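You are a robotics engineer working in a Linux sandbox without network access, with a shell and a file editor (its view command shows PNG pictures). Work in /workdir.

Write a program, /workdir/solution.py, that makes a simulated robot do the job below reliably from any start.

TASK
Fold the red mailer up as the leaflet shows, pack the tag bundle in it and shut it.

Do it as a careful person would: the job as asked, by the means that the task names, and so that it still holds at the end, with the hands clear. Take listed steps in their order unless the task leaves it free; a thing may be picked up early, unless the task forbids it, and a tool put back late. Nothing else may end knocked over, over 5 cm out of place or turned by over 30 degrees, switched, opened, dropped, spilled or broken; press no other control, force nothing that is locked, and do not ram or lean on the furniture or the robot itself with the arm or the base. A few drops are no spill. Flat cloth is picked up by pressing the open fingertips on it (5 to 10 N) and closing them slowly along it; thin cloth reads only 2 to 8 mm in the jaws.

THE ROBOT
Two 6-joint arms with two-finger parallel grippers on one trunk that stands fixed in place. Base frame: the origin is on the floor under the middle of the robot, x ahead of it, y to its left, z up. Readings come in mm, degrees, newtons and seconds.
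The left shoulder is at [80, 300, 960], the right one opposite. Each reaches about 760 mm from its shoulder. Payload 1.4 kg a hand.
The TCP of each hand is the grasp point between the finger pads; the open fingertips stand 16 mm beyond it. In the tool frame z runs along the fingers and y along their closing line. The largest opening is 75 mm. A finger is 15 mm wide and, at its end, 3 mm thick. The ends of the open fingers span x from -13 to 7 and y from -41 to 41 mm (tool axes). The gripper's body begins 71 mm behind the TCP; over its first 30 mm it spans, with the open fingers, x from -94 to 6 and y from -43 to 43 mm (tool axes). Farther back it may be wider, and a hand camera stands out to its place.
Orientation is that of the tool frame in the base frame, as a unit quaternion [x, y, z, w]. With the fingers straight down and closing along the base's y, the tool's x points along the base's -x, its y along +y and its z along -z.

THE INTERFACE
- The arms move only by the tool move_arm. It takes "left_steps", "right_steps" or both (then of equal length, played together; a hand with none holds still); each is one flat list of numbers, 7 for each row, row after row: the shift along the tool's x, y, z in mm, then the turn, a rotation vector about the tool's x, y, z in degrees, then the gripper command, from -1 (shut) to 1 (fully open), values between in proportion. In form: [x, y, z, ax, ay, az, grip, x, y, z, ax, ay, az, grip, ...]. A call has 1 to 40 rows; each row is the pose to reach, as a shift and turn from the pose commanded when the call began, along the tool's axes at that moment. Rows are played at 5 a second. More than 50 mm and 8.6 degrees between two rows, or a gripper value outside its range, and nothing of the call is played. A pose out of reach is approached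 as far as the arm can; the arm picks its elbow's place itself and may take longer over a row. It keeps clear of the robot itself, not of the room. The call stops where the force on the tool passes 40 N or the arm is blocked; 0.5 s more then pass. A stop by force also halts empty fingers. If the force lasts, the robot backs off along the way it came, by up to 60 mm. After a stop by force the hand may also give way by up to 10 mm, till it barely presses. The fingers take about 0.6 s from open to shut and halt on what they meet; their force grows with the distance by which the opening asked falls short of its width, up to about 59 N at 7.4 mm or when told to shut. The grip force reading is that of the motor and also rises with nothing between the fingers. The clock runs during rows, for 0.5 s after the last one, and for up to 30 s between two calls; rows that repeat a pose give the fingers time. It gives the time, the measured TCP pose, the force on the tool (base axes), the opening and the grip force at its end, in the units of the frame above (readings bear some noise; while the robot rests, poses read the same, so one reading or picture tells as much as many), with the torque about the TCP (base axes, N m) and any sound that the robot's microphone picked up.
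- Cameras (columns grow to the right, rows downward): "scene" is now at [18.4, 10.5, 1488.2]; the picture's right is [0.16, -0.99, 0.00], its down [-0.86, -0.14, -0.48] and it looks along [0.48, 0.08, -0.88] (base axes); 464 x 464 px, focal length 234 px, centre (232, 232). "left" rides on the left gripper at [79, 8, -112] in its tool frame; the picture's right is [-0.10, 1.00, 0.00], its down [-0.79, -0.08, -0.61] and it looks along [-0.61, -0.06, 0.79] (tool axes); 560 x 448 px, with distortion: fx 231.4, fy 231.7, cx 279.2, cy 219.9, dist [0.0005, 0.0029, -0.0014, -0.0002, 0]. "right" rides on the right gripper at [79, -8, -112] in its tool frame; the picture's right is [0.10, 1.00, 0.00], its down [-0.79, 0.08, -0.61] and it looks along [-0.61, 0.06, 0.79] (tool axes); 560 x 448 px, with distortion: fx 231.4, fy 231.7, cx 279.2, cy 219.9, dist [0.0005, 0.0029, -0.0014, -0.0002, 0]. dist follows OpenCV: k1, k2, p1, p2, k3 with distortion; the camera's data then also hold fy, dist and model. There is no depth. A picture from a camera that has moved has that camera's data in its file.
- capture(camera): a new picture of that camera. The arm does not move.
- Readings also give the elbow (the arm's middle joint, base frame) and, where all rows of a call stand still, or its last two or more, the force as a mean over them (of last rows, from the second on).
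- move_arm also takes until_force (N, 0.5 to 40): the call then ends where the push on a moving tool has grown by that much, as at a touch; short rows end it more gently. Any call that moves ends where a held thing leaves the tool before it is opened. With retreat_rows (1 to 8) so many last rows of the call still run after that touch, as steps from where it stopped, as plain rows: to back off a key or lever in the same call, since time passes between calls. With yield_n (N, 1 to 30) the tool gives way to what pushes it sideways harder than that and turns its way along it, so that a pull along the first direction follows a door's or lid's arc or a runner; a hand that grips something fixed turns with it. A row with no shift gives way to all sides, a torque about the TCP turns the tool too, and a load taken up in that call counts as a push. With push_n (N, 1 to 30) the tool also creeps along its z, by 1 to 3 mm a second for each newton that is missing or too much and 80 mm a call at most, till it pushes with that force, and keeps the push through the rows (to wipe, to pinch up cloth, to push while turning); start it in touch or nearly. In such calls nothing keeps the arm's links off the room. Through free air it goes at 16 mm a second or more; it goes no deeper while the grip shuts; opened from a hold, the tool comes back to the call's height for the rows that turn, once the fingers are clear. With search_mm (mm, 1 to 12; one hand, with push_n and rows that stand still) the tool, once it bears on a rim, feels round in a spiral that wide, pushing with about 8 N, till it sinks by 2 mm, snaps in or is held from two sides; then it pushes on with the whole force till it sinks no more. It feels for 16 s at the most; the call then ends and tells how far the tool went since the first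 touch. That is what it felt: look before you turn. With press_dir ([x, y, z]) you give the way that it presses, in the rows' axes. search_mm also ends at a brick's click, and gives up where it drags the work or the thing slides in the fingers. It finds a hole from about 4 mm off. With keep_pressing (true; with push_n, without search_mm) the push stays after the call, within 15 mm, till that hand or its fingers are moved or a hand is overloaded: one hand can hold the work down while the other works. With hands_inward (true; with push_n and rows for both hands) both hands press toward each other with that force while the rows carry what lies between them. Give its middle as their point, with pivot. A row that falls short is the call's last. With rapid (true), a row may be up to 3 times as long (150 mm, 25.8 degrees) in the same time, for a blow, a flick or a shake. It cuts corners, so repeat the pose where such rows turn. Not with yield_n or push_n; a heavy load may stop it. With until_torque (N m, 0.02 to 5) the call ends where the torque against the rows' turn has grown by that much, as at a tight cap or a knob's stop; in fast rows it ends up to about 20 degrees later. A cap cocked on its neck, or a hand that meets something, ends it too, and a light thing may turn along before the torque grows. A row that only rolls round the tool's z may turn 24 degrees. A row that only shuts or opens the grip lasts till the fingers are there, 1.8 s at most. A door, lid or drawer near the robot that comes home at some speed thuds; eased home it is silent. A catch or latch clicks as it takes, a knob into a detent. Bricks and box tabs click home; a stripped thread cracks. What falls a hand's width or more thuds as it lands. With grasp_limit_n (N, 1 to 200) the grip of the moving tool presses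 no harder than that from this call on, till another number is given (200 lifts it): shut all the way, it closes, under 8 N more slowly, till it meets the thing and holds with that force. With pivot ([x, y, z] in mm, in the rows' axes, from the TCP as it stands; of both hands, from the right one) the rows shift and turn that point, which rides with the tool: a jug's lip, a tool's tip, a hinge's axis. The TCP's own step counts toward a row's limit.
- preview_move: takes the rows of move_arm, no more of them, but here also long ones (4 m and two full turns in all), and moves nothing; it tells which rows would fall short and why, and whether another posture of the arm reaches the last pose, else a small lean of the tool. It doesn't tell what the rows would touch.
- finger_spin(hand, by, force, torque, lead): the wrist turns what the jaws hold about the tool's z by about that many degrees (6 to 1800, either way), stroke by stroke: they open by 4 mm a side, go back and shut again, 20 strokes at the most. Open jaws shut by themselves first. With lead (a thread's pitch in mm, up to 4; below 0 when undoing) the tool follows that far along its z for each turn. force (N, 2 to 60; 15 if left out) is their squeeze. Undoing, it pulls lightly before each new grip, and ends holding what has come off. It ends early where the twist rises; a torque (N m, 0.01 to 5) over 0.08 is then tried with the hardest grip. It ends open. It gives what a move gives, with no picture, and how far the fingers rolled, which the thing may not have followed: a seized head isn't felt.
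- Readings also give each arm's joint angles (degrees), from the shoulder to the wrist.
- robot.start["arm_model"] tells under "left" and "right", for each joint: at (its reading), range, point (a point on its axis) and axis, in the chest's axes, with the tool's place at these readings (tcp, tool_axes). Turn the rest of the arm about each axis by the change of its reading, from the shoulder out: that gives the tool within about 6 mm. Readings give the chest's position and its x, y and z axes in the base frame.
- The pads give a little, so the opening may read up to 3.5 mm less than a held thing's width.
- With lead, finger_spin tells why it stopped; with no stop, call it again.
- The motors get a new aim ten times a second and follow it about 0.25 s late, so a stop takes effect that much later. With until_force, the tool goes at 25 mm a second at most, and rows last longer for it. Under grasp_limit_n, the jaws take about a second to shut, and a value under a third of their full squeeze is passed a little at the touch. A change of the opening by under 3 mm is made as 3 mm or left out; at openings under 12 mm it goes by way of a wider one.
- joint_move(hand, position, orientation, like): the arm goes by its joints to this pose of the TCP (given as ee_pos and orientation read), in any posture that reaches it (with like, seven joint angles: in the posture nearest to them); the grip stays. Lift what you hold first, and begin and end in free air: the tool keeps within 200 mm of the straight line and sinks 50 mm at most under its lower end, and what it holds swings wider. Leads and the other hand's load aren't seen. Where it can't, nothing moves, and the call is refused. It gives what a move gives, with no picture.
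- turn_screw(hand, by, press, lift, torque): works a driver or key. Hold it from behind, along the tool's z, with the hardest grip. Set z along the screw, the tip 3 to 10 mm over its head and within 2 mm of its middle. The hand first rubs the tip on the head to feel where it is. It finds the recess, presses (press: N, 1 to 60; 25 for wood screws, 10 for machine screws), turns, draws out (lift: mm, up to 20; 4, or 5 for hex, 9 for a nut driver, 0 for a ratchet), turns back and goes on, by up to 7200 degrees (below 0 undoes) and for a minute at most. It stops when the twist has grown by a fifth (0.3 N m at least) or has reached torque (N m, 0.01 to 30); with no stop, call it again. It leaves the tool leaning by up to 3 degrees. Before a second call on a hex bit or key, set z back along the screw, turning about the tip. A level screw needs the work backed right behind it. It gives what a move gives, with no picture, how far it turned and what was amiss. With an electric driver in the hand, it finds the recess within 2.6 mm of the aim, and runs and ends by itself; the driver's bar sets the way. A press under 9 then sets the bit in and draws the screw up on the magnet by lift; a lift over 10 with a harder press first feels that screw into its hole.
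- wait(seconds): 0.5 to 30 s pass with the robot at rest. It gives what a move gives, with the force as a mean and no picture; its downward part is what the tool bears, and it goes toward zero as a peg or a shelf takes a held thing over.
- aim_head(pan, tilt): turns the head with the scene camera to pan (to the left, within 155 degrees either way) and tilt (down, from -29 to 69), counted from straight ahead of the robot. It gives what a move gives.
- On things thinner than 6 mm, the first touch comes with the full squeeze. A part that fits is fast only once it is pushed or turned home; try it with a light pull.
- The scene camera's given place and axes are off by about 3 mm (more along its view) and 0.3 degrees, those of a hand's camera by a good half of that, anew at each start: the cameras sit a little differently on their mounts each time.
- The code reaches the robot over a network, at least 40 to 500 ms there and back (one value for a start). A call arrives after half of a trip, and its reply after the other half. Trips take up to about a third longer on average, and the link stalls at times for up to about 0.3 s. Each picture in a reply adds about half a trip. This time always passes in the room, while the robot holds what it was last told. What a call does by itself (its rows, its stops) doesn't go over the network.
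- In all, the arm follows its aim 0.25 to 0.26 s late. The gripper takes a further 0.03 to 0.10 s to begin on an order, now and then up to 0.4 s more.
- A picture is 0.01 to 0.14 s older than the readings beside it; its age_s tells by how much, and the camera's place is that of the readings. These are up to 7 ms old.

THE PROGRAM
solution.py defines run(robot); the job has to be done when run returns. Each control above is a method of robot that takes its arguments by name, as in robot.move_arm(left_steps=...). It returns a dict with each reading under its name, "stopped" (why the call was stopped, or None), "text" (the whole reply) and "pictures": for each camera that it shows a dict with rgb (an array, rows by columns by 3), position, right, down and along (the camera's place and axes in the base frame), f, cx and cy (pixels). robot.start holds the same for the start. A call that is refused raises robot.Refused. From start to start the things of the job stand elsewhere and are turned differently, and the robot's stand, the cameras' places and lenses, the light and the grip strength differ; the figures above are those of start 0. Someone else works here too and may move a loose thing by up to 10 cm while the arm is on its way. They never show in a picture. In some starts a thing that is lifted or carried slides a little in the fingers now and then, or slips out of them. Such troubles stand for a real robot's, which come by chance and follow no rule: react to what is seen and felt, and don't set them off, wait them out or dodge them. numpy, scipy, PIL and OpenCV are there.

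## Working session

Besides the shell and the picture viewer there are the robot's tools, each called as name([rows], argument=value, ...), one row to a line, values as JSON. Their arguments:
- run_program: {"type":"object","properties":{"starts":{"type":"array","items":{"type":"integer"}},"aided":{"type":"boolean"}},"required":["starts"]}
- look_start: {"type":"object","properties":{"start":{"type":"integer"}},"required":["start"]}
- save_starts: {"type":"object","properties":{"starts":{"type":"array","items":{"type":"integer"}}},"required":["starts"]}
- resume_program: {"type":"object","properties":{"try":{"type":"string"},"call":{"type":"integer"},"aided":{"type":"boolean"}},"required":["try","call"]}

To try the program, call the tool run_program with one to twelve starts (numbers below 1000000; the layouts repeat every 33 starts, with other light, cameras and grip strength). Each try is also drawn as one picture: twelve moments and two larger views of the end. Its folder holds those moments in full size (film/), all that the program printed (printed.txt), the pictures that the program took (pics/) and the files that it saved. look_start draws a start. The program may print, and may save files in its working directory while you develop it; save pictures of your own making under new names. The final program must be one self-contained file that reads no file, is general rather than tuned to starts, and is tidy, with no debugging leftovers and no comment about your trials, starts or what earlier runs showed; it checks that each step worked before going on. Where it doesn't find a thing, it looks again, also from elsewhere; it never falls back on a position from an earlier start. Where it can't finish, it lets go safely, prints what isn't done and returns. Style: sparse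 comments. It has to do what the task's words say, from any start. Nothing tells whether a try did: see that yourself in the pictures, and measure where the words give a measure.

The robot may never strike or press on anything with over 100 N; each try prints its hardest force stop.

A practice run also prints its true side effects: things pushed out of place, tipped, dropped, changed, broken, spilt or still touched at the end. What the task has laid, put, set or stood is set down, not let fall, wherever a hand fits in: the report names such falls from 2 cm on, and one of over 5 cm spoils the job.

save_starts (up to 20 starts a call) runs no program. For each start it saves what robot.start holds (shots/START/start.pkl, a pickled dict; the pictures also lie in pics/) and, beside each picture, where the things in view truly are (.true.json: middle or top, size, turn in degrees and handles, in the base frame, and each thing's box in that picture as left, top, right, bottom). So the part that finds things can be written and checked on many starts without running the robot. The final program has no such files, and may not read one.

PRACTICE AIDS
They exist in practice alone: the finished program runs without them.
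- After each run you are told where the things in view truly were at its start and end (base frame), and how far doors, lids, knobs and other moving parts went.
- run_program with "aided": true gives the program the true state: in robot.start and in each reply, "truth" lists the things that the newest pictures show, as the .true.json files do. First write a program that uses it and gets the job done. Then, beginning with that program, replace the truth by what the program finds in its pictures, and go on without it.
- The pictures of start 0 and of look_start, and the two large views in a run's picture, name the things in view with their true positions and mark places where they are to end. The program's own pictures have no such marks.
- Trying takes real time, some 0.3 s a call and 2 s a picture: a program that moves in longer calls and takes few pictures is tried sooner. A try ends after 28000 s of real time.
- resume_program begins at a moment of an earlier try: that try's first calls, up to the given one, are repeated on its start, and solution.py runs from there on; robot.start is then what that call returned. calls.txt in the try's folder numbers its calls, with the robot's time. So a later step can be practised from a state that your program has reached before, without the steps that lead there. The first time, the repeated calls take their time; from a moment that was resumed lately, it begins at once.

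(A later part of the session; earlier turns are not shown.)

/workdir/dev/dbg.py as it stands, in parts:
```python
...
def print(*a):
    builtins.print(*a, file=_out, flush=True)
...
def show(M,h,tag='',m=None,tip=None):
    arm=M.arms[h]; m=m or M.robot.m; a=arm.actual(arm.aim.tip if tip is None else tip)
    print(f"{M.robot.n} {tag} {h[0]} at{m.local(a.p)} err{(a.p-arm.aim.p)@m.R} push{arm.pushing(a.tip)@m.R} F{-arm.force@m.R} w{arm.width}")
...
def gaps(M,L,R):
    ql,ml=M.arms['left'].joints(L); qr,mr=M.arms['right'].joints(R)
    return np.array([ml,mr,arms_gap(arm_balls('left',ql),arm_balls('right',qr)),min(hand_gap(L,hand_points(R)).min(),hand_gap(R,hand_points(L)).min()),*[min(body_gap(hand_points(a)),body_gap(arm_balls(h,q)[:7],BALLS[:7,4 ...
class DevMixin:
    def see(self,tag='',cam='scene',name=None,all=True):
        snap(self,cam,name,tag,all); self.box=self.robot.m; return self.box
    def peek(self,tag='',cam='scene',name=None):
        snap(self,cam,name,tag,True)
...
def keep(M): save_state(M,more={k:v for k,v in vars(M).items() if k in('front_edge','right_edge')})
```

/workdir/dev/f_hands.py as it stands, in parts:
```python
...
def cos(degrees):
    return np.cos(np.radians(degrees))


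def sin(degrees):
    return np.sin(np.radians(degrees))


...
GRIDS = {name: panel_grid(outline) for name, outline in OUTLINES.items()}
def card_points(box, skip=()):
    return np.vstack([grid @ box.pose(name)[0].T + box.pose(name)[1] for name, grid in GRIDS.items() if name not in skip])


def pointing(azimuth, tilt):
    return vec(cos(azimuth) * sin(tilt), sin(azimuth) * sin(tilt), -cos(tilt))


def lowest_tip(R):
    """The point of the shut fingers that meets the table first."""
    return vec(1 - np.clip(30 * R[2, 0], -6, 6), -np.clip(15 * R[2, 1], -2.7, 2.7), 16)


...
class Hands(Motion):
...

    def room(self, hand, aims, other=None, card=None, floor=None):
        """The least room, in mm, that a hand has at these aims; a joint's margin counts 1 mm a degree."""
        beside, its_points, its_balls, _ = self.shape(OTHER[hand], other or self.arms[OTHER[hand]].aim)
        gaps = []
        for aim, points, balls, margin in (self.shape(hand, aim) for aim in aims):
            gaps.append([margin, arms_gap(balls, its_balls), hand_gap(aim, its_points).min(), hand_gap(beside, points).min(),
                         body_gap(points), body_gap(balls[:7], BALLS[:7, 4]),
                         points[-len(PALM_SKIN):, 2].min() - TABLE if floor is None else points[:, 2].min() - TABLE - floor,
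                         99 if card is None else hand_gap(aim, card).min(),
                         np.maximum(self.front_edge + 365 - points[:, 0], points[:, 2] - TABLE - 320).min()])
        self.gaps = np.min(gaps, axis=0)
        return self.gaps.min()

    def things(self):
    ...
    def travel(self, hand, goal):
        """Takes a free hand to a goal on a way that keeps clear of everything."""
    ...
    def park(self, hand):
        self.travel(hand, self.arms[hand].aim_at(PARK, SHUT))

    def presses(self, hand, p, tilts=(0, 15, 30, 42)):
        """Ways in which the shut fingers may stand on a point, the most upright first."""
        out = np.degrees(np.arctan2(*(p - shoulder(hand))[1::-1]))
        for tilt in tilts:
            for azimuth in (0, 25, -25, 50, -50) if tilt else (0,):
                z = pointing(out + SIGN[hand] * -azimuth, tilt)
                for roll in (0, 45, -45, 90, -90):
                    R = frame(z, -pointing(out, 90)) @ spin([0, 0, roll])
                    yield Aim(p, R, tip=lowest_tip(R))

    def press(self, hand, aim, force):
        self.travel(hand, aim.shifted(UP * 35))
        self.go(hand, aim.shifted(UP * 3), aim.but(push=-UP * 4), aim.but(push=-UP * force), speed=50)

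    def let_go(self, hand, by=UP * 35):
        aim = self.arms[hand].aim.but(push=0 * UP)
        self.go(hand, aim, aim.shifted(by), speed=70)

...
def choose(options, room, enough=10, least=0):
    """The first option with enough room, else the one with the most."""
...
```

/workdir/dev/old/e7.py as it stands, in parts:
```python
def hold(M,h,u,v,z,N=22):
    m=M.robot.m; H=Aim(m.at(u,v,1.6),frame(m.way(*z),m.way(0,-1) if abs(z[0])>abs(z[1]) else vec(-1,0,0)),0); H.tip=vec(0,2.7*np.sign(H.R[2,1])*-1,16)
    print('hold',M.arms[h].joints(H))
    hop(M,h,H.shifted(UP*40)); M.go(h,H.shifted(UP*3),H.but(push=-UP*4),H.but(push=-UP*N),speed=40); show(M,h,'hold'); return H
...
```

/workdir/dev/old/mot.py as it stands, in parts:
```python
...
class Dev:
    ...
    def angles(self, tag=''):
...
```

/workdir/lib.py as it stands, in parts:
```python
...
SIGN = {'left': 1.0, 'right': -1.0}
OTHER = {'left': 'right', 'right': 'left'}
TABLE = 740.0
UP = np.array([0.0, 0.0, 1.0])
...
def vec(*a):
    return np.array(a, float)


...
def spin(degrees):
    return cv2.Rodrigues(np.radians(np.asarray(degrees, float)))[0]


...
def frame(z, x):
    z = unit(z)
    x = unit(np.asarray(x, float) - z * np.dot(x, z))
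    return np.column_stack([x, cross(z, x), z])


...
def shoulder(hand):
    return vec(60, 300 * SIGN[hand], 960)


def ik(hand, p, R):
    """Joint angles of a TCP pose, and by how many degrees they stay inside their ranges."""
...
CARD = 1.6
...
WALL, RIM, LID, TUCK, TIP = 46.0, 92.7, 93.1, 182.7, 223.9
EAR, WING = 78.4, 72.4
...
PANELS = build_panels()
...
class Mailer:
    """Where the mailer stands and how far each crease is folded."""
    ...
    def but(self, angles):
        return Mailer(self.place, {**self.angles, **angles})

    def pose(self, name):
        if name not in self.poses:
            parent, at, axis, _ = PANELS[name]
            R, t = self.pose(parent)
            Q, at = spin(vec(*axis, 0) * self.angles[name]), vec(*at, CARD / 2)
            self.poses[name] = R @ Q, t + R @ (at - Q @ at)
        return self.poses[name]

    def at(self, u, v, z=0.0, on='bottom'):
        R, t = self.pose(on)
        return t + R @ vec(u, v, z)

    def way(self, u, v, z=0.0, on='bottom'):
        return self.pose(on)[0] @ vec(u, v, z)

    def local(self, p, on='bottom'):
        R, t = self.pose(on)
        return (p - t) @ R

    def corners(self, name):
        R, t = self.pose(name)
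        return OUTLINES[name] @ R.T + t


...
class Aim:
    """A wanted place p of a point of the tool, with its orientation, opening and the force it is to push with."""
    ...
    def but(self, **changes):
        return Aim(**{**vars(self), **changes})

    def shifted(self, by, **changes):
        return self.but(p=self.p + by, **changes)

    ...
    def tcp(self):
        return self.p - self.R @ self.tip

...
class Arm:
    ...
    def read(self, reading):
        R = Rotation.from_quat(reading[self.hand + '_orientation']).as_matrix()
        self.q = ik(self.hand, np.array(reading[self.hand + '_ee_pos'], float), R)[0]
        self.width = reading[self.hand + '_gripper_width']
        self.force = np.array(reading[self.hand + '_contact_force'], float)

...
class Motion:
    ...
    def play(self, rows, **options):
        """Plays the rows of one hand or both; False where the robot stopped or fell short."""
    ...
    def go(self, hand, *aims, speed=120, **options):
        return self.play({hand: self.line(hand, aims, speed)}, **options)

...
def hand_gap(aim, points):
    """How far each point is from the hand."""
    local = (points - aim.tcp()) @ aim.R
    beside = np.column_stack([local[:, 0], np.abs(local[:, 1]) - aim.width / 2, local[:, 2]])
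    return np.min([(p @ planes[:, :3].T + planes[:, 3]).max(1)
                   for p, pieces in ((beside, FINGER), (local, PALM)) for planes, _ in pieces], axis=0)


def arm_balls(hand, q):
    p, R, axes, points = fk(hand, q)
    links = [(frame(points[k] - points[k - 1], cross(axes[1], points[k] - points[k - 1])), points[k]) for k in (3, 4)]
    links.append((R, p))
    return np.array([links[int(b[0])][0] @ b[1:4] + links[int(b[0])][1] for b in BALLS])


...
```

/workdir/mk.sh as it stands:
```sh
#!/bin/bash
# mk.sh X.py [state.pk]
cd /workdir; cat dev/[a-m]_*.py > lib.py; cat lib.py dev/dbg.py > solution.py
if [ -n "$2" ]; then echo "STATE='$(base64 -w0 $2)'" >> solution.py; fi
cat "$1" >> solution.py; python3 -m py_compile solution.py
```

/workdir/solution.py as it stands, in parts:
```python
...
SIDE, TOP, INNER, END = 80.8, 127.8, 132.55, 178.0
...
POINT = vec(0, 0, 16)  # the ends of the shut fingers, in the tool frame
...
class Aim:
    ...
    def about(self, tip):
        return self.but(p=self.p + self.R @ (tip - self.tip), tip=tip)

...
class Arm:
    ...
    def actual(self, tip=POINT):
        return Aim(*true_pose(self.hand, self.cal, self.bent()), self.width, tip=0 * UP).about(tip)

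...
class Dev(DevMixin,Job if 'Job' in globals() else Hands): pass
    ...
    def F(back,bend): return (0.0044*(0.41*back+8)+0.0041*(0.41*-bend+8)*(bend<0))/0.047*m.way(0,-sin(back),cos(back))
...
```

```bash
cd /workdir; sed -i '/aim_head(pan=150/d' dev/dbg.py
python3 - <<'E'
s=open('/workdir/dev/f_hands.py').read()
a=s.index("    def presses(self"); b=s.index("    def press(self")
s=s[:a]+'''    def hold(self, hand, work, boxes, spots, force=20):
        """Pins the bottom down, clear of the other hand's work and of the card in all these states."""
        card = np.vstack([card_points(box, ['bottom']) for box in boxes])
        card = card[card[:, 2] > TABLE + 4]
        work = work[::max(len(work) // 7, 1)] + work[-1:]
        out = np.degrees(np.arctan2(*(self.box.origin - shoulder(hand))[1::-1]))

        def options():
            for tilt in (30, 20, 42):
                for azimuth in (0, 25, 50, -25, 75):
                    for roll in (0, 45, -45, 90, -90):
                        R = frame(pointing(out - SIGN[hand] * azimuth, tilt), -pointing(out, 90)) @ spin([0, 0, roll])
                        yield from (Aim(self.box.at(u, v, CARD), R, tip=lowest_tip(R)) for u, v in spots)

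        def room(aim):
            own = self.room(hand, [aim], work[-1], card if len(card) else None)
            return own if own < 4 else min(own, self.room(OTHER[hand], work, aim, alone=False))

        aim = choose(options(), room)
        self.press(hand, aim, force)

'''+s[b:]
s=s.replace("def room(self, hand, aims, other=None, card=None, floor=None):","def room(self, hand, aims, other=None, card=None, floor=None, alone=True):")
s=s.replace("        return self.gaps.min()\n","        return self.gaps.min() if alone else self.gaps[1:4].min()\n")
s=s.replace('''        self.travel(hand, aim.shifted(UP * 35))
        self.go(hand, aim.shifted(UP * 3)''','''        self.travel(hand, aim.shifted(-aim.R[:, 2] * 60))
        self.go(hand, aim.shifted(-aim.R[:, 2] * 4), speed=100)
        self.go(hand, aim.shifted(UP * 2)''')
s=s.replace('''    def let_go(self, hand, by=UP * 35):
        aim = self.arms[hand].aim.but(push=0 * UP)
        self.go(hand, aim, aim.shifted(by), speed=70)''','''    def let_go(self, hand, back=70):
        aim = self.arms[hand].aim.but(push=0 * UP)
        self.go(hand, aim, aim.shifted(UP * 4), aim.shifted(-aim.R[:, 2] * back), speed=90)''')
open('/workdir/dev/f_hands.py','w').write(s)
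E
cat > dev/x1.py <<'E'
def moment(name,angle):
    L={'front':157,'back':157,'lid':145,'tuck':137,'outer':93,'top':87,'inner':87,'front ear':43,'back ear':43,'wing':83}[name if isinstance(name,str) else name[0]]
    return 0.028*L*min(angle,0.41*angle+8)
def main(M,S):
    m=M.box
    def lid(m,back,bend,depth=55,width=0):
        b=m.but({'back':back,'lid':bend}); return Aim(b.at(0,LID,0.8,'lid'),frame(b.way(0,-1,0,'lid'),m.way(-1,0)),width,tip=vec(1,0,16+depth))
    M.go('left',lid(m,85,-3)); M.let_go('right'); M.park('right'); M.peek()
    goal=vec(350,100,-90); path=[lid(Mailer(m.place+(goal-m.place)*t),85,-3).shifted(UP*1) for t in np.linspace(0,1,20)]
    print(M.room('left',path),M.gaps); M.play({'left':path}); M.peek('carried'); m=Mailer(goal)
    M.go('left',lid(m,85,-3,width=50),lid(m,80,-10,width=60),lid(m,75,-15,150,60),speed=80); m=M.see('let go'); M.park('left')
    h='left'; s=-1; R=frame(m.way(-0.1*s,0.17,-1),m.way(s,0)); k=np.sign(R[:,1]@m.way(0,1))
    def wall(a,push=True):
        w=np.interp(a,(0,40,90),(75,70,30)); tip=vec(1,-k*w/2,16)
        if a<80: p=m.at(s*42,-46-45.5*cos(a),0.8+45.5*sin(a))+R[:,2]*8; f=m.way(0,4)
        else: p=m.but({'front':a}).at(s*42,-46-38,0,'front'); f=moment('front',a)/38*m.way(0,sin(a),cos(a))
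        return Aim(p,R,w,f*push,tip)
    work=[wall(a) for a in range(0,141,5)]; print(M.room(h,work),M.gaps)
    M.hold('right',work,[m.but({'front':a}) for a in (90,140)],[(40,22),(25,22)]); show(M,'right','hold'); print(M.arms['right'].aim.R[:,2]@m.R,M.arms['right'].aim.R[:,0]@m.R)
    A=wall(0,False).shifted(m.way(0,-7)); M.travel(h,A.shifted(UP*40)); M.go(h,A,speed=80); M.go(h,wall(0),speed=30); show(M,h,'edge')
    M.play({h:work[:13]}); show(M,h,60); M.peek(); M.play({h:work[13:]}); show(M,h,140); M.peek()
    M.play({h:[wall(a,False) for a in range(135,80,-10)]}); M.go(h,wall(80,False).shifted(m.way(0,-12,0),width=45),wall(80,False).shifted(m.way(0,-12,50),width=45)); m=M.see('front'); keep(M)
    for name,t in (('front ear',-1),('back ear',1)):
        n=(name,s)
        def ear(e,R,push=True):
            b=m.but({n:e}); w=b.way(0,0,1,n); return Aim(b.at(s*(EAR+28),t*(WALL+20),-4,n),R,0,push*moment(n,max(e,0))/28*w,vec(1,0,16))
        es=range(-10,126,9)
        def opts():
            for tilt in (35,45,25):
                for az in (0,25,-25,50):
                    z=m.way(-s*cos(az)*sin(tilt),sin(az)*sin(tilt),-cos(tilt))
                    for roll in (0,90,-90,45,-45): yield frame(z,vec(-1,0,0))@spin([0,0,roll])
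        card=card_points(m,[n,'bottom',('outer',s),('top',s),('inner',s)])
        def rm(R): return min(M.room(h,[ear(e,R) for e in es[::3]],card=card),min(hand_gap(ear(e,R),GRIDS[n]@m.but({n:e}).pose(n)[0].T+m.but({n:e}).pose(n)[1]).min() for e in (90,125))+10)
        R=choose(opts(),rm,7); print(n,rm(R),M.gaps,R[:,2]@m.R,R[:,0]@m.R)
        A=ear(-30,R,False); M.travel(h,A.shifted(-R[:,2]*40)); M.go(h,A); M.play({h:[ear(e,R) for e in es]}); show(M,h,name); M.peek('','left','a')
        M.play({h:[ear(e,R,False) for e in range(115,30,-15)]}); M.let_go(h,50); m=M.see(name)
    keep(M)
E
./mk.sh dev/x1.py runs/028_start11/state38.pk
```

```text
(no output)
```

resume_program(try="028_start11", call=100, aided=true)

```text
start 11: the program ran to its end; ended at 244 s after 36 calls; force stops 0; side effects: tag mailer is still touched; picture: runs/029_start11/film.png
truly, at the start (base frame, mm): red mailer middle [410.0, -9.0, 741.0], turned -77.0 degrees; tag bundle middle [531.0, -178.0, 751.0], turned 91.0 degrees; red mailer inside top [414.0, -8.0, 742.0], turned -77.0 degrees; red mailer left front ear middle [323.0, 72.0, 741.0], turned to -0.0 degrees (shut 90.0, open 0.0); red mailer left wall top middle [382.0, 118.0, 741.0], turned to -0.0 degrees (shut 90.0, open 0.0); red mailer left outer wall middle [388.0, 93.0, 741.0], turned to -0.0 degrees (shut 90.0, open 0.0); red mailer left inner wall middle [376.0, 143.0, 741.0], turned to 0.0 degrees (shut 90.0, open 0.0); red mailer front wall middle [343.0, -24.0, 741.0], turned to 0.0 degrees (shut 90.0, open 0.0); red mailer left back ear middle [455.0, 101.0, 741.0], turned to 0.0 degrees (shut 90.0, open 0.0); red mailer back wall middle [478.0, 6.0, 741.0], turned to -0.0 degrees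 (shut 90.0, open 0.0); red mailer left lid wing middle [527.0, 109.0, 741.0], turned to 0.0 degrees (shut 90.0, open 0.0); red mailer right front ear middle [365.0, -119.0, 741.0], turned to -0.0 degrees (shut 90.0, open 0.0); red mailer lid middle [545.0, 21.0, 741.0], turned to -0.0 degrees (shut 90.0, open 0.0); red mailer right outer wall middle [433.0, -111.0, 741.0], turned to -0.0 degrees (shut 90.0, open 0.0); red mailer right back ear middle [498.0, -90.0, 741.0], turned to 0.0 degrees (shut 90.0, open 0.0); red mailer right wall top middle [439.0, -136.0, 741.0], turned to -0.0 degrees (shut 90.0, open 0.0)
truly, at the end (base frame, mm): red mailer middle [315.0, 102.0, 741.0], turned -93.0 degrees; tag bundle middle [533.0, -178.0, 751.0], turned 90.0 degrees; red mailer inside top [319.0, 102.0, 742.0], turned -93.0 degrees; red mailer right outer wall middle [308.0, -2.0, 741.0], turned to 0.0 degrees (shut 90.0, open 0.0); red mailer right back ear middle [366.0, 1.0, 759.0], turned to -1.0 degrees (shut 90.0, open 0.0); red mailer back wall middle [373.0, 99.0, 761.0], turned to 59.1 degrees (shut 90.0, open 0.0); red mailer left back ear middle [362.0, 187.0, 769.0], turned to 63.0 degrees (shut 90.0, open 0.0); red mailer left lid wing middle [425.0, 185.0, 811.0], turned to 0.1 degrees (shut 90.0, open 0.0); red mailer right wall top middle [307.0, -28.0, 741.0], turned to 0.3 degrees (shut 90.0, open 0.0); red mailer left wall top middle [322.0, 232.0, 741.0], turned to 0.9 degrees (shut 90.0, open 0.0); red mailer right front ear middle [255.0, 8.0, 761.0], turned to -0.9 degrees (shut 90.0, open 0.0); red mailer left inner wall middle [324.0, 257.0, 741.0], turned to -0.0 degrees (shut 90.0, open 0.0); red mailer front wall middle [261.0, 105.0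, 763.0], turned to 71.1 degrees (shut 90.0, open 0.0); red mailer left outer wall middle [321.0, 206.0, 741.0], turned to -0.0 degrees (shut 90.0, open 0.0); red mailer right inner wall middle [305.0, -53.0, 741.0], turned to 0.0 degrees (shut 90.0, open 0.0); red mailer right lid wing middle [414.0, 6.0, 811.0], turned to 0.1 degrees (shut 90.0, open 0.0)
truly, parts that move: red mailer left front ear turns from 90 (shut) to 0 (open) degrees: -0 at the start, -3.3 to 36.9 on the way, 25.4 at the end; red mailer left wall top turns from 90 (shut) to 0 (open) degrees: -0 at the start, -0 to 0.9 on the way, 0.9 at the end; red mailer left outer wall turns from 90 (shut) to 0 (open) degrees: -0 at the start, -0.1 to 0.1 on the way, -0 at the end; red mailer left inner wall turns from 90 (shut) to 0 (open) degrees: 0 at the start, 0 to 0 on the way, -0 at the end; red mailer front wall turns from 90 (shut) to 0 (open) degrees: 0 at the start, -0.7 to 139.5 on the way, 71.1 at the end; red mailer left back ear turns from 90 (shut) to 0 (open) degrees: 0 at the start, -7.1 to 124.2 on the way, 63 at the end; red mailer back wall turns from 90 (shut) to 0 (open) degrees: -0 at the start, -0 to 141.9 on the way, 59.1 at the end; red mailer left lid wing turns from 90 (shut) to 0 (open) degrees: 0 at the start, 0 to 0.2 on the way, 0.1 at the end
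```

```bash
cd /workdir; ./o
```

```text
runs/029_start11
      [377.  119.8  -5.5]  Lbe=-1 back=93 lid=-13 Rbe=-1 tuck=-1
18.30226770918307 [ 18.3 453.1 205.8 393.1 144.7 253.7 176.4  99.  121.3]
     carried [363.4 101.3 -89.7]  Lbe=-1 back=102 lid=-19 Rbe=-1 tuck=-1
   ! 7 ['left hand out of reach, approached as far as the arm can: row 5 (row 5: joint 4 at its end (1 is at the shoulder); short by 17.0 mm and 2.0 degrees)']
     let go [307.7 100.3 -89.7]  Lbe=-1 back=68 lid=-19 Rbe=-1
7.703558813206229 [ 28.2 451.3 225.9 335.4   7.7  34.2  69.9  99.  301.1]
12 hold r at[40.5 22.1  2.1] err[ 0.5 -0.   0.5] push[  0.1  -0.3 -22.3] F[ -2.    1.9 -22.1] w0.0
[-0.6  0.4 -0.7] [ 0.1 -0.9 -0.5]
   ! 13 ["left hand out of reach, approached as far as the arm can: row 18 (row 18: the arm would meet the robot's body; short by 8.0 mm and 2.0 degrees)"]
15 edge l at[-40.7 -91.5  -8.3] err[-1.4  0.5 -1.2] push[-0.5  2.8  6.6] F[ 1.5  5.5 -1.1] w74.9
16 60 l at[-37.1 -75.1  31.3] err[-2.7  1.2 -1. ] push[0.4 2.3 5.7] F[-2.6  1.9  1.9] w54.7
      [314.1 102.3 -93.4]  front=52 Lbe=-1 back=66 lid=-19 Rbe=-1
18 140 l at[-35.9 -17.2  28. ] err[2.5 9.8 2.2] push[-0.3  3.  -9. ] F[ 1.7  4.2 -4.6] w29.5
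      [314.7 102.2 -93.5]  Lfe=-3 front=140 Lbe=-1 back=65 Rfe=-3 lid=-19 Rbe=-1
     front [314.6 102.4 -93.4]  front=71 Lbe=-1 back=65 lid=-19 Rbe=-1
STATE 22
('front ear', -1) 9.564401493721942 [ 22.  111.8  56.4  77.3  49.1  70.   54.3  17.6 294.4] [ 0.6 -0.  -0.8] [-0.8 -0.  -0.6]
25 front ear l at[-106.7  -40.4   21.8] err[-39.9 -12.3  -6.3] push[ 25.8   1.8 -31. ] F[ 24.4   0.6 -26.4] w0.0
      [314.6 101.9 -93.4]  Lfe=37 front=71 Lbe=-1 back=65 lid=-19 Rbe=-1
     front ear [314.7 102.1 -93.4]  Lfe=25 front=71 Lbe=-1 back=65 lid=-19 Rbe=-1
('back ear', -1) 11.038293696307736 [ 32.5 138.   74.1  91.7 137.6 145.7  24.9  16.6 204.1] [ 0.6  0.  -0.8] [0.8 0.  0.6]
32 back ear l at[-65.8  32.9  28.6] err[ 0.5  1.9 -1.1] push[-1.8  0.5  2.7] F[ 0.4  1.6 -0.1] w0.0
      [314.7 102.1 -93.4]  Lfe=25 front=71 Lbe=124 back=59 lid=-19 Rbe=-1
     back ear [314.6 102.3 -93.5]  Lfe=25 front=71 Lbe=63 back=59 lid=-19 Rbe=-1
STATE 36
```

```bash
cd /workdir; ls runs/029_start11 runs/029_start11/film; tail -16 runs/029_start11/calls.txt; python3 sheet.py 029 '*a' -c 2
```

```text
runs/029_start11:
026a.pkl
033a.pkl
calls.txt
film
film.png
out.txt
pics
printed.txt
solution.py
state22.pk
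state36.pk

runs/029_start11/film:
00_122s.png
01_138s.png
02_146s.png
03_164s.png
04_173s.png
05_186s.png
06_188s.png
07_211s.png
08_215s.png
09_229s.png
10_242s.png
11_244s.png
121 218.8 s move_arm
122 218.9 s capture
123 220.8 s move_arm
124 221.8 s move_arm
125 225.7 s move_arm
126 225.8 s capture
127 227.6 s move_arm
128 229.2 s move_arm
129 229.3 s capture
130 235.1 s move_arm
131 236.1 s move_arm
132 239.9 s move_arm
133 240.0 s capture
134 241.8 s move_arm
135 243.4 s move_arm
136 243.5 s capture
```

View /workdir/v/a.png

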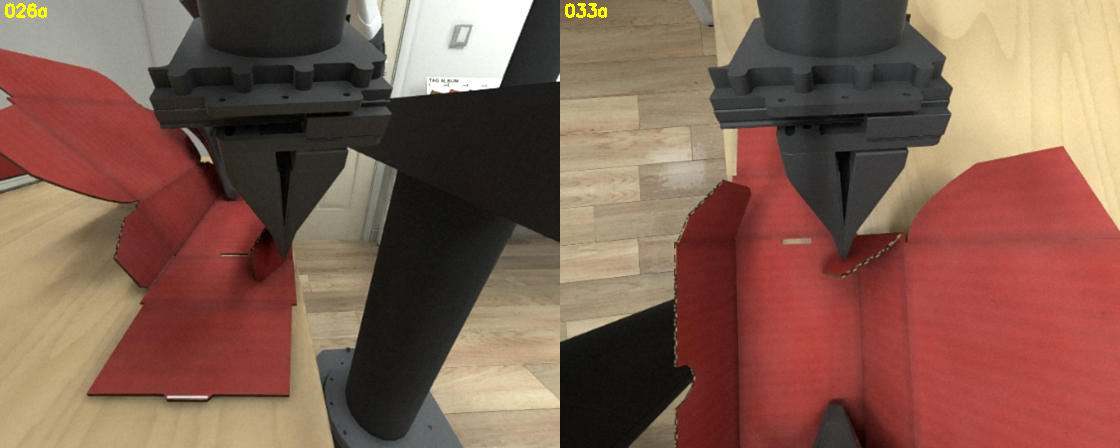

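View /workdir/runs/029_start11/film.png

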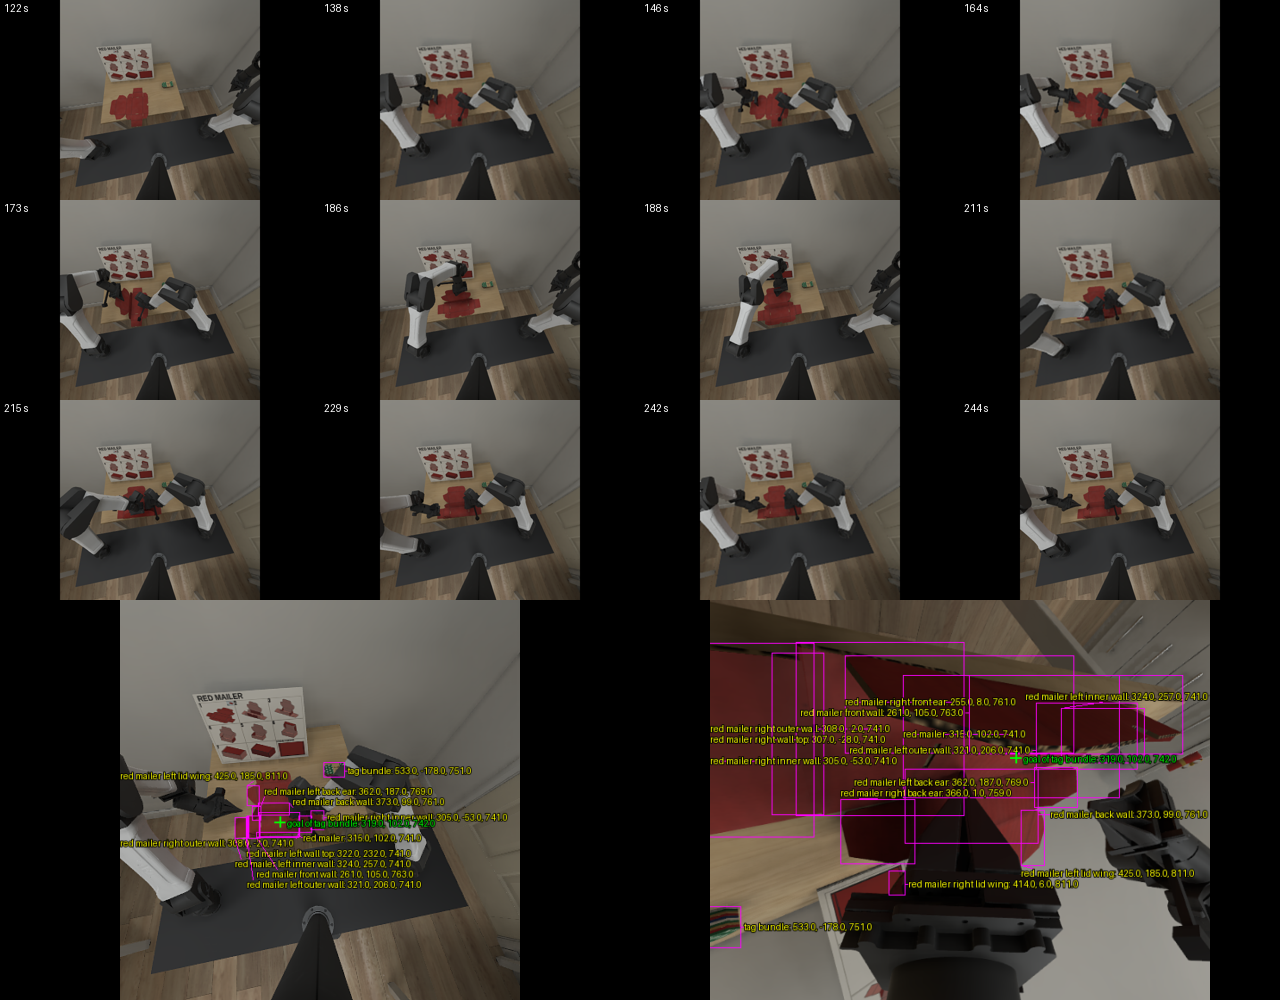

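```bash
cd /workdir; python3 sheet.py 029 '026a' -r 200,170,360,320 -s 4; cat runs/029_start11/printed.txt | head -20; python3 - <<'E'
import pickle,sys
from lib import *
p,d=pickle.load(open('runs/029_start11/026a.pkl','rb'))
np.set_printoptions(precision=1,suppress=True)
m=Mailer(d['place'],d['ang']); a=Aim(**d['arms']['left']); print(ik('left',a.tcp(),a.R)); print(m.local(a.p),a.R.T@m.R)
print(m.local(m.corners(('front ear',-1))))
for n in PANELS: print(n,round(hand_gap(a,GRIDS[n]@m.pose(n)[0].T+m.pose(n)[1]).min(),1),end='; ')
print(arm_balls('left',ik('left',a.tcp(),a.R)[0]))
E
```

```text
(array([ 13.7,  12.4, 142.9,  21.4,  66.1, -73.5]), np.float64(32.07117739381795))
[-105.6  -40.5   22.2] [[-0.9 -0.1 -0.4]
 [-0.1  1.  -0.1]
 [ 0.4 -0.  -0.9]]
[[ -78.4  -46.6    2.5]
 [-108.5  -25.2    9.9]
 [-111.7  -24.3   14.6]
 [-111.7  -31.9   36.7]
 [ -91.8  -50.9   45.9]
 [ -78.4  -60.7   43.5]]
bottom 29.1; front 17.3; back 69.2; lid 64.9; tuck 105.7; ('outer', -1) 14.5; ('top', -1) 20.5; ('inner', -1) 24.3; ('front ear', -1) -1.1; ('back ear', -1) 64.9; ('wing', -1) 64.5; ('outer', 1) 173.7; ('top', 1) 193.0; ('inner', 1) 194.9; ('front ear', 1) 136.1; ('back ear', 1) 134.9; ('wing', 1) 102.9; [[ 196.3  266.7 1137.7]
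 [ 229.4  258.7 1075.4]
 [ 264.4  250.1 1023.6]
 [ 292.5  243.3 1006.5]
 [ 355.9  227.8  950.1]
 [ 290.6  243.7  952.3]
 [ 290.2  237.   931.5]
 [ 309.   195.8  863.4]
 [ 265.1  194.8  866.1]
 [ 283.8  212.2  816.8]
 [ 282.7  345.4  850.7]]
```

View /workdir/v/a.png

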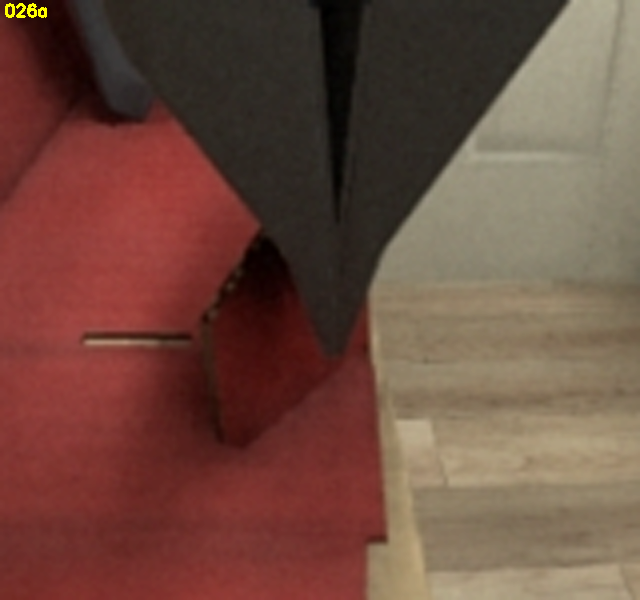

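```bash
cd /workdir; python3 - <<'E'
s=open('dev/x1.py').read()
open('dev/mom.py','w').write(s[:s.index('def main')])
E
cat dev/mom.py > dev/x1.py; cat >> dev/x1.py <<'E'
def main(M,S):
    m=M.see(); h='left'; s=-1
    def wall(a,side,f=0):
        R=frame(m.way(0.3,-side*0.25,-1),m.way(1,0)); b=m.but({'front':a})
        return Aim(b.at(-42,-46-38,0.8+side*3.6,'front'),R,0,-side*f*b.way(0,0,1,'front'),vec(1,0,16))
    M.travel(h,wall(100,1).shifted(UP*50)); M.go(h,wall(100,1))
    for a in (62,52,42):
        M.play({h:[wall(x,1) for x in np.linspace(100,a+10,5)]+[wall(a,1,1.5)]*2}); show(M,h,a); M.peek('pushed'); M.play({h:[wall(x,1) for x in np.linspace(a,100,6)]}); M.peek('rest')
    M.go(h,wall(100,1).shifted(UP*40),wall(35,-1).shifted(UP*45),wall(35,-1))
    for a in (80,100,120,140):
        M.play({h:[wall(x,-1) for x in np.linspace(35,a-10,9)]+[wall(a,-1,moment('front',a)/38*min(1,(a-60)/60))]*2}); M.peek('pushed'); M.play({h:[wall(x,-1) for x in np.linspace(a,35,10)]}); M.peek('rest')
    S.wait(seconds=30); M.peek('30 s'); M.let_go(h)
    for name,t in (('front ear',-1),):
        n=(name,s)
        def ear(e,R,push=True):
            b=m.but({n:e}); w=b.way(0,0,1,n); return Aim(b.at(s*(EAR+28),t*(WALL+20),-4,n),R,0,push*moment(n,max(e,0))/28*w,vec(1,0,16))
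        R=frame(m.way(sin(35),0,-cos(35)),m.way(1,0))
        A=ear(-30,R,False); M.travel(h,A.shifted(-R[:,2]*40)); M.go(h,A)
        for top in (40,70,100,125):
            M.play({h:[ear(e,R) for e in np.linspace(-10,top,12)]}); show(M,h,name); M.peek('pushed')
            M.play({h:[ear(e,R,False) for e in np.linspace(top,-10,10)]}); M.peek('rest')
E
./mk.sh dev/x1.py runs/029_start11/state22.pk
```

```text
(no output)
```

resume_program(try="029_start11", call=122, aided=true)

```text
start 11: the program ran to its end; ended at 323 s after 53 calls; force stops 0; side effects: tag mailer is still touched; picture: runs/030_start11/film.png
truly, at the start (base frame, mm): red mailer middle [410.0, -9.0, 741.0], turned -77.0 degrees; tag bundle middle [531.0, -178.0, 751.0], turned 91.0 degrees; red mailer inside top [414.0, -8.0, 742.0], turned -77.0 degrees; red mailer left front ear middle [323.0, 72.0, 741.0], turned to -0.0 degrees (shut 90.0, open 0.0); red mailer left wall top middle [382.0, 118.0, 741.0], turned to -0.0 degrees (shut 90.0, open 0.0); red mailer left outer wall middle [388.0, 93.0, 741.0], turned to -0.0 degrees (shut 90.0, open 0.0); red mailer left inner wall middle [376.0, 143.0, 741.0], turned to 0.0 degrees (shut 90.0, open 0.0); red mailer front wall middle [343.0, -24.0, 741.0], turned to 0.0 degrees (shut 90.0, open 0.0); red mailer left back ear middle [455.0, 101.0, 741.0], turned to 0.0 degrees (shut 90.0, open 0.0); red mailer back wall middle [478.0, 6.0, 741.0], turned to -0.0 degrees (shut 90.0, open 0.0); red mailer left lid wing middle [527.0, 109.0, 741.0], turned to 0.0 degrees (shut 90.0, open 0.0); red mailer right front ear middle [365.0, -119.0, 741.0], turned to -0.0 degrees (shut 90.0, open 0.0); red mailer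 lid middle [545.0, 21.0, 741.0], turned to -0.0 degrees (shut 90.0, open 0.0); red mailer right outer wall middle [433.0, -111.0, 741.0], turned to -0.0 degrees (shut 90.0, open 0.0); red mailer right back ear middle [498.0, -90.0, 741.0], turned to 0.0 degrees (shut 90.0, open 0.0); red mailer right wall top middle [439.0, -136.0, 741.0], turned to -0.0 degrees (shut 90.0, open 0.0)
truly, at the end (base frame, mm): red mailer middle [315.0, 103.0, 741.0], turned -94.0 degrees; tag bundle middle [533.0, -178.0, 751.0], turned 90.0 degrees; red mailer inside top [319.0, 103.0, 742.0], turned -94.0 degrees; red mailer left front ear middle [283.0, 191.0, 768.0], turned to 66.8 degrees (shut 90.0, open 0.0); red mailer right back ear middle [364.0, 1.0, 761.0], turned to -1.0 degrees (shut 90.0, open 0.0); red mailer right outer wall middle [308.0, -1.0, 741.0], turned to 0.0 degrees (shut 90.0, open 0.0); red mailer back wall middle [371.0, 99.0, 762.0], turned to 65.2 degrees (shut 90.0, open 0.0); red mailer left outer wall middle [322.0, 207.0, 741.0], turned to 0.1 degrees (shut 90.0, open 0.0); red mailer left wall top middle [324.0, 233.0, 741.0], turned to -0.0 degrees (shut 90.0, open 0.0); red mailer left inner wall middle [326.0, 258.0, 741.0], turned to -0.0 degrees (shut 90.0, open 0.0); red mailer right wall top middle [306.0, -27.0, 741.0], turned to 0.2 degrees (shut 90.0, open 0.0); red mailer right front ear middle [254.0, 9.0, 761.0], turned to -0.7 degrees (shut 90.0, open 0.0); red mailer front wall middle [260.0, 107.0, 762.0], turned to 67.4 degrees (shut 90.0, open 0.0); red mailer right lid wing middle [406.0, 7.0, 817.0], turned to 0.1 degrees (shut 90.0, open 0.0); red mailer right inner wall middle [304.0, -52.0, 741.0], turned to 0.0 degrees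 (shut 90.0, open 0.0); red mailer lid middle [411.0, 96.0, 816.0], turned to -18.7 degrees (shut 90.0, open 0.0)
truly, parts that move: red mailer left front ear turns from 90 (shut) to 0 (open) degrees: -0 at the start, -6.9 to 131.6 on the way, 66.8 at the end; red mailer left wall top turns from 90 (shut) to 0 (open) degrees: -0 at the start, -0 to -0 on the way, -0 at the end; red mailer left outer wall turns from 90 (shut) to 0 (open) degrees: -0 at the start, -0 to 0.1 on the way, 0.1 at the end; red mailer left inner wall turns from 90 (shut) to 0 (open) degrees: 0 at the start, 0 to 0 on the way, -0 at the end; red mailer front wall turns from 90 (shut) to 0 (open) degrees: 0 at the start, -0.7 to 141.4 on the way, 67.4 at the end; red mailer left back ear turns from 90 (shut) to 0 (open) degrees: 0 at the start, -1 to 0 on the way, -1 at the end; red mailer back wall turns from 90 (shut) to 0 (open) degrees: -0 at the start, -0 to 103 on the way, 65.2 at the end; red mailer left lid wing turns from 90 (shut) to 0 (open) degrees: 0 at the start, 0 to 0.1 on the way, 0.1 at the end
```

```bash
cd /workdir; ./o
```

```text
runs/030_start11
      [314.6 102.3 -93.5]  front=71 Lbe=-1 back=65 lid=-19 Rbe=-1
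4 62 l at[-44.1 -64.9  34.4] err[-2.1 -4.3 -1.6] push[-2.   0.4  3.5] F[ 0.7 -0.6  1.5] w0.0
     pushed [314.6 102.4 -93.5]  front=56 Lbe=-1 back=65 lid=-19 Rbe=-1
     rest [314.6 102.3 -93.5]  front=56 Lbe=-1 back=65 lid=-19 Rbe=-1
8 52 l at[-43.6 -68.   31.1] err[-1.5 -1.6 -1.9] push[-3.   0.4  4.2] F[-0.4 -2.7 -0.4] w0.0
     pushed [314.6 102.3 -93.4]  front=48 Lbe=-1 back=65 lid=-19 Rbe=-1
     rest [314.6 102.3 -93.5]  front=55 Lbe=-1 back=65 lid=-19 Rbe=-1
12 42 l at[-42.7 -72.4  27.1] err[-0.8 -0.7 -1.8] push[-3.3 -0.   4.8] F[-0.4 -1.9  0.3] w0.0
     pushed [314.5 102.4 -93.5]  front=38 Lbe=-1 back=65 lid=-19 Rbe=-1
     rest [314.5 102.3 -93.5]  front=55 Lbe=-1 back=65 lid=-19 Rbe=-1
     pushed [314.4 102.4 -93.5]  front=87 Lbe=-1 back=65 lid=-19 Rbe=-1
     rest [314.5 102.4 -93.5]  front=71 Lbe=-1 back=65 lid=-19 Rbe=-1
     pushed [314.6 102.4 -93.5]  front=111 Lbe=-1 back=65 lid=-19 Rbe=-1
     rest [314.6 102.4 -93.5]  front=71 Lbe=-1 back=65 lid=-19 Rbe=-1
     pushed [314.7 102.7 -93.8]  front=133 Lbe=-1 back=65 lid=-19 Rbe=-1
     rest [314.9 102.6 -93.8]  front=72 Lbe=-1 back=65 lid=-19 Rbe=-1
     pushed [315.  102.6 -94. ]  Lfe=-7 front=141 Lbe=-1 back=65 Rfe=-7 lid=-19 Rbe=-1
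     rest [315.  102.6 -93.9]  front=77 Lbe=-1 back=65 lid=-19 Rbe=-1
     30 s [315.1 102.8 -94. ]  front=77 Lbe=-1 back=65 lid=-19 Rbe=-1
38 front ear l at[-103.   -39.8   22.2] err[-0.8  0.3 -2.2] push[-2.7  0.5  4. ] F[1.  2.4 1.1] w0.0
     pushed [315.  102.8 -93.9]  Lfe=32 front=82 Lbe=-1 back=65 lid=-19 Rbe=-1
     rest [315.1 102.8 -94. ]  Lfe=13 front=77 Lbe=-1 back=65 lid=-19 Rbe=-1
42 front ear l at[-93.  -30.5  25.9] err[-1.2 -0.3 -1.8] push[0.8 0.8 1. ] F[ 2.2 -0.3  4.1] w0.0
     pushed [315.  102.8 -93.9]  Lfe=67 front=78 Lbe=-1 back=65 lid=-19 Rbe=-1
     rest [315.1 102.8 -94. ]  Lfe=32 front=77 Lbe=-1 back=65 lid=-19 Rbe=-1
46 front ear l at[-77.4 -29.8  27.5] err[ 0.1 -3.1 -1.5] push[-0.8  0.5  1.8] F[ 2.5 -2.1  2.6] w0.0
     pushed [315.1 102.8 -94. ]  Lfe=103 front=73 Lbe=-1 back=65 lid=-19 Rbe=-1
     rest [315.1 102.8 -94. ]  Lfe=52 front=73 Lbe=-1 back=65 lid=-19 Rbe=-1
50 front ear l at[-64.8 -34.1  26.3] err[ 0.8 -5.  -1.8] push[-3.8 -0.7  3.9] F[ 2.8 -2.5  2.8] w0.0
     pushed [315.1 102.8 -93.9]  Lfe=132 front=67 Lbe=-1 back=65 lid=-19 Rbe=-1
     rest [315.1 102.8 -94. ]  Lfe=67 front=67 Lbe=-1 back=65 lid=-19 Rbe=-1
```

```bash
cd /workdir
cat dev/mom.py > dev/x1.py; cat >> dev/x1.py <<'E'
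def ears(M,h,s,names):
    for name,t in names:
        m=M.box; n=(name,s); R=frame(m.way(-s*sin(35),0,-cos(35)),m.way(-s,0))
        def ear(e,push=True):
            b=m.but({n:e}); w=b.way(0,0,1,n); return Aim(b.at(s*(EAR+28),t*(WALL+20),-4,n),R,0,push*moment(n,max(e,0))/28*w,vec(1,0,16))
        e0=m.angles[n]-25; A=ear(e0,False); M.travel(h,A.shifted(-R[:,2]*40)); M.go(h,A); M.play({h:[ear(e) for e in np.arange(e0+10,126,9)]})
        M.play({h:[ear(e,False) for e in range(115,30,-15)]}); M.let_go(h,50); M.see(name)
def side_lift(M,h,s):
    m=M.box; R=frame(m.way(-s*sin(4),0,-cos(4)),m.way(0,-1)); k=np.sign(R[:,1]@m.way(s,0))
    def edge(a,N=0,out=0,down=0):
        r=47+out; return Aim(m.at(s*(131+r*cos(a)),-22,r*sin(a)+0.2),R,40,m.way(-s*N*cos(a),0,-N*sin(a)-down),vec(1,k*20,16))
    for it in range(3):
        A=edge(0,out=4); M.travel(h,A.shifted(UP*30)); M.go(h,A.shifted(UP*3),speed=80)
        M.go(h,edge(0,0,4,6),edge(0,0,4,6),edge(0,0,4,1),edge(0,2,0,1),edge(0,3.5,0,1),speed=20); show(M,h,'edge')
        M.play({h:[edge(a,3.3) for a in np.arange(4,77,6)]}); show(M,h,'up'); M.peek()
        M.go(h,edge(76),edge(66,out=20),edge(40,out=35)); m=M.see('rest')
        if m.at(s*END,0,0,('inner',s))[2]>TABLE+8: break
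def roll_aim(m,s,th,ph,lam,w=0,gap=None,f=1,r=23,fw=12):
    b=m.but({('outer',s):th,('top',s):ph/2,('inner',s):ph/2}); p=b.at(s*(INNER+r),-6,0,('inner',s))
    R=frame(m.way(-s*sin(lam),sin(fw),-cos(lam)),m.way(0,-1)); k=np.sign(R[:,1]@m.way(s,0)); q=m.local(p)
    if gap is not None: w=(SIDE+0.8+gap-s*q[0])/cos(lam)
    hs=[m.local(b.at(s*SIDE,0,0.8)),m.local(b.at(s*(TOP+INNER)/2,0,0.8,('top',s)))]
    J=np.array([[-(q-x)[2],s*(q-x)[0]] for x in hs]); F=np.linalg.solve(J,[moment('outer',th)*(gap is None),moment('top',ph/2)]) if gap is None else 0*UP[:2]
    F*=f*min(1,4.5/max(np.linalg.norm(F),1e-6))
    return Aim(p,R,w,m.way(s*F[0],0,F[1]),vec(5,-k*(w/2+np.interp(th+ph,(170,200),(2.8,0))),16))
def main(M,S):
    m=M.see(); h='left'; s=-1
    M.let_go(h); ears(M,h,s,[('back ear',1)]); side_lift(M,h,s); keep(M); m=M.box
    A=lambda *a,**k: roll_aim(m,s,*a,**k)
    a0=A(0,25,50,f=0); M.travel(h,a0.shifted(m.way(s*45,0,25))); M.go(h,a0.shifted(m.way(s*30,0,0)),a0,A(10,42,50,f=0.5),A(35,50,45),speed=50); show(M,h,35); M.peek()
    M.go(h,A(50,54,40),A(65,58,35),speed=50); M.peek()
    M.go(h,A(80,63,32),A(93,68,28),speed=50); show(M,h,93); M.peek('','left','a')
    M.go(h,A(93,68,28,42),A(93,90,22,42),speed=50); show(M,h,90); M.peek('','left','b')
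    M.go(h,A(93,105,18,40),A(92,115,12,gap=0),speed=50); show(M,h,115); M.peek('','left','c')
    M.go(h,A(91,135,5,gap=0),A(90,155,0,gap=0),speed=40); show(M,h,155); M.peek('','left','d')
    E=A(90,180,0,gap=0).about(POINT).but(width=0); M.go(h,E,E,E,grasp_limit_n=20); show(M,h,180); M.peek('','left','e')
    M.go(h,E.but(width=30),E.but(width=30)); M.let_go(h); M.peek('','left','f')
E
./mk.sh dev/x1.py runs/029_start11/state22.pk
cat >> solution.py <<'E'
_r=restore
def restore(M):
    st=_r(M); a=M.arms['left']; a.sent=a.q.copy(); a.aim=a.actual(); return st
E
tail -3 runs/030_start11/calls.txt
```

```text
173 319.7 s capture
174 322.4 s move_arm
175 322.5 s capture
```

```bash
cd /workdir; sed -i "s/M.let_go(h); ears(M,h,s,\[('back ear',1)\])/ears(M,h,s,[('front ear',-1),('back ear',1)])/" dev/x1.py; ./mk.sh dev/x1.py runs/029_start11/state22.pk
```

```text
(no output)
```

resume_program(try="029_start11", call=122, aided=true)

```text
start 11: the program ran to its end; ended at 283 s after 45 calls; force stops 0; side effects: tag mailer is still touched; picture: runs/031_start11/film.png
truly, at the start (base frame, mm): red mailer middle [410.0, -9.0, 741.0], turned -77.0 degrees; tag bundle middle [531.0, -178.0, 751.0], turned 91.0 degrees; red mailer inside top [414.0, -8.0, 742.0], turned -77.0 degrees; red mailer left front ear middle [323.0, 72.0, 741.0], turned to -0.0 degrees (shut 90.0, open 0.0); red mailer left wall top middle [382.0, 118.0, 741.0], turned to -0.0 degrees (shut 90.0, open 0.0); red mailer left outer wall middle [388.0, 93.0, 741.0], turned to -0.0 degrees (shut 90.0, open 0.0); red mailer left inner wall middle [376.0, 143.0, 741.0], turned to 0.0 degrees (shut 90.0, open 0.0); red mailer front wall middle [343.0, -24.0, 741.0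], turned to 0.0 degrees (shut 90.0, open 0.0); red mailer left back ear middle [455.0, 101.0, 741.0], turned to 0.0 degrees (shut 90.0, open 0.0); red mailer back wall middle [478.0, 6.0, 741.0], turned to -0.0 degrees (shut 90.0, open 0.0); red mailer left lid wing middle [527.0, 109.0, 741.0], turned to 0.0 degrees (shut 90.0, open 0.0); red mailer right front ear middle [365.0, -119.0, 741.0], turned to -0.0 degrees (shut 90.0, open 0.0); red mailer lid middle [545.0, 21.0, 741.0], turned to -0.0 degrees (shut 90.0, open 0.0); red mailer right outer wall middle [433.0, -111.0, 741.0], turned to -0.0 degrees (shut 90.0, open 0.0); red mailer right back ear middle [498.0, -90.0, 741.0], turned to 0.0 degrees (shut 90.0, open 0.0); red mailer right wall top middle [439.0, -136.0, 741.0], turned to -0.0 degrees (shut 90.0, open 0.0)
truly, at the end (base frame, mm): red mailer middle [315.0, 106.0, 741.0], turned -95.0 degrees; tag bundle middle [533.0, -178.0, 751.0], turned 90.0 degrees; red mailer inside top [319.0, 105.0, 742.0], turned -95.0 degrees; red mailer right outer wall middle [306.0, 1.0, 741.0], turned to 0.0 degrees (shut 90.0, open 0.0); red mailer right back ear middle [364.0, 3.0, 760.0], turned to -1.0 degrees (shut 90.0, open 0.0); red mailer left inner wall middle [323.0, 202.0, 795.0], turned to 54.2 degrees (shut 90.0, open 0.0); red mailer back wall middle [373.0, 101.0, 761.0], turned to 59.8 degrees (shut 90.0, open 0.0); red mailer right wall top middle [304.0, -24.0, 741.0], turned to 0.2 degrees (shut 90.0, open 0.0); red mailer left wall top middle [325.0, 219.0, 777.0], turned to 38.0 degrees (shut 90.0, open 0.0); red mailer left front ear middle [282.0, 196.0, 768.0], turned to 63.2 degrees (shut 90.0, open 0.0); red mailer right front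 ear middle [251.0, 13.0, 760.0], turned to -0.9 degrees (shut 90.0, open 0.0); red mailer front wall middle [259.0, 110.0, 761.0], turned to 62.4 degrees (shut 90.0, open 0.0); red mailer left outer wall middle [323.0, 202.0, 758.0], turned to 46.2 degrees (shut 90.0, open 0.0); red mailer left back ear middle [365.0, 189.0, 768.0], turned to 61.5 degrees (shut 90.0, open 0.0); red mailer right inner wall middle [302.0, -49.0, 741.0], turned to 0.0 degrees (shut 90.0, open 0.0); red mailer right lid wing middle [412.0, 8.0, 812.0], turned to 0.1 degrees (shut 90.0, open 0.0)
truly, parts that move: red mailer left front ear turns from 90 (shut) to 0 (open) degrees: -0 at the start, -0.9 to 120.3 on the way, 63.2 at the end; red mailer left wall top turns from 90 (shut) to 0 (open) degrees: -0 at the start, -0 to 70.8 on the way, 38 at the end; red mailer left outer wall turns from 90 (shut) to 0 (open) degrees: -0 at the start, -0 to 97.7 on the way, 46.2 at the end; red mailer left inner wall turns from 90 (shut) to 0 (open) degrees: 0 at the start, 0 to 98.8 on the way, 54.2 at the end; red mailer front wall turns from 90 (shut) to 0 (open) degrees: 0 at the start, 0 to 71 on the way, 62.4 at the end; red mailer left back ear turns from 90 (shut) to 0 (open) degrees: 0 at the start, -1 to 118.3 on the way, 61.5 at the end; red mailer back wall turns from 90 (shut) to 0 (open) degrees: -0 at the start, -0 to 65.4 on the way, 59.8 at the end; red mailer left lid wing turns from 90 (shut) to 0 (open) degrees: 0 at the start, 0 to 0.1 on the way, 0.1 at the end
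```

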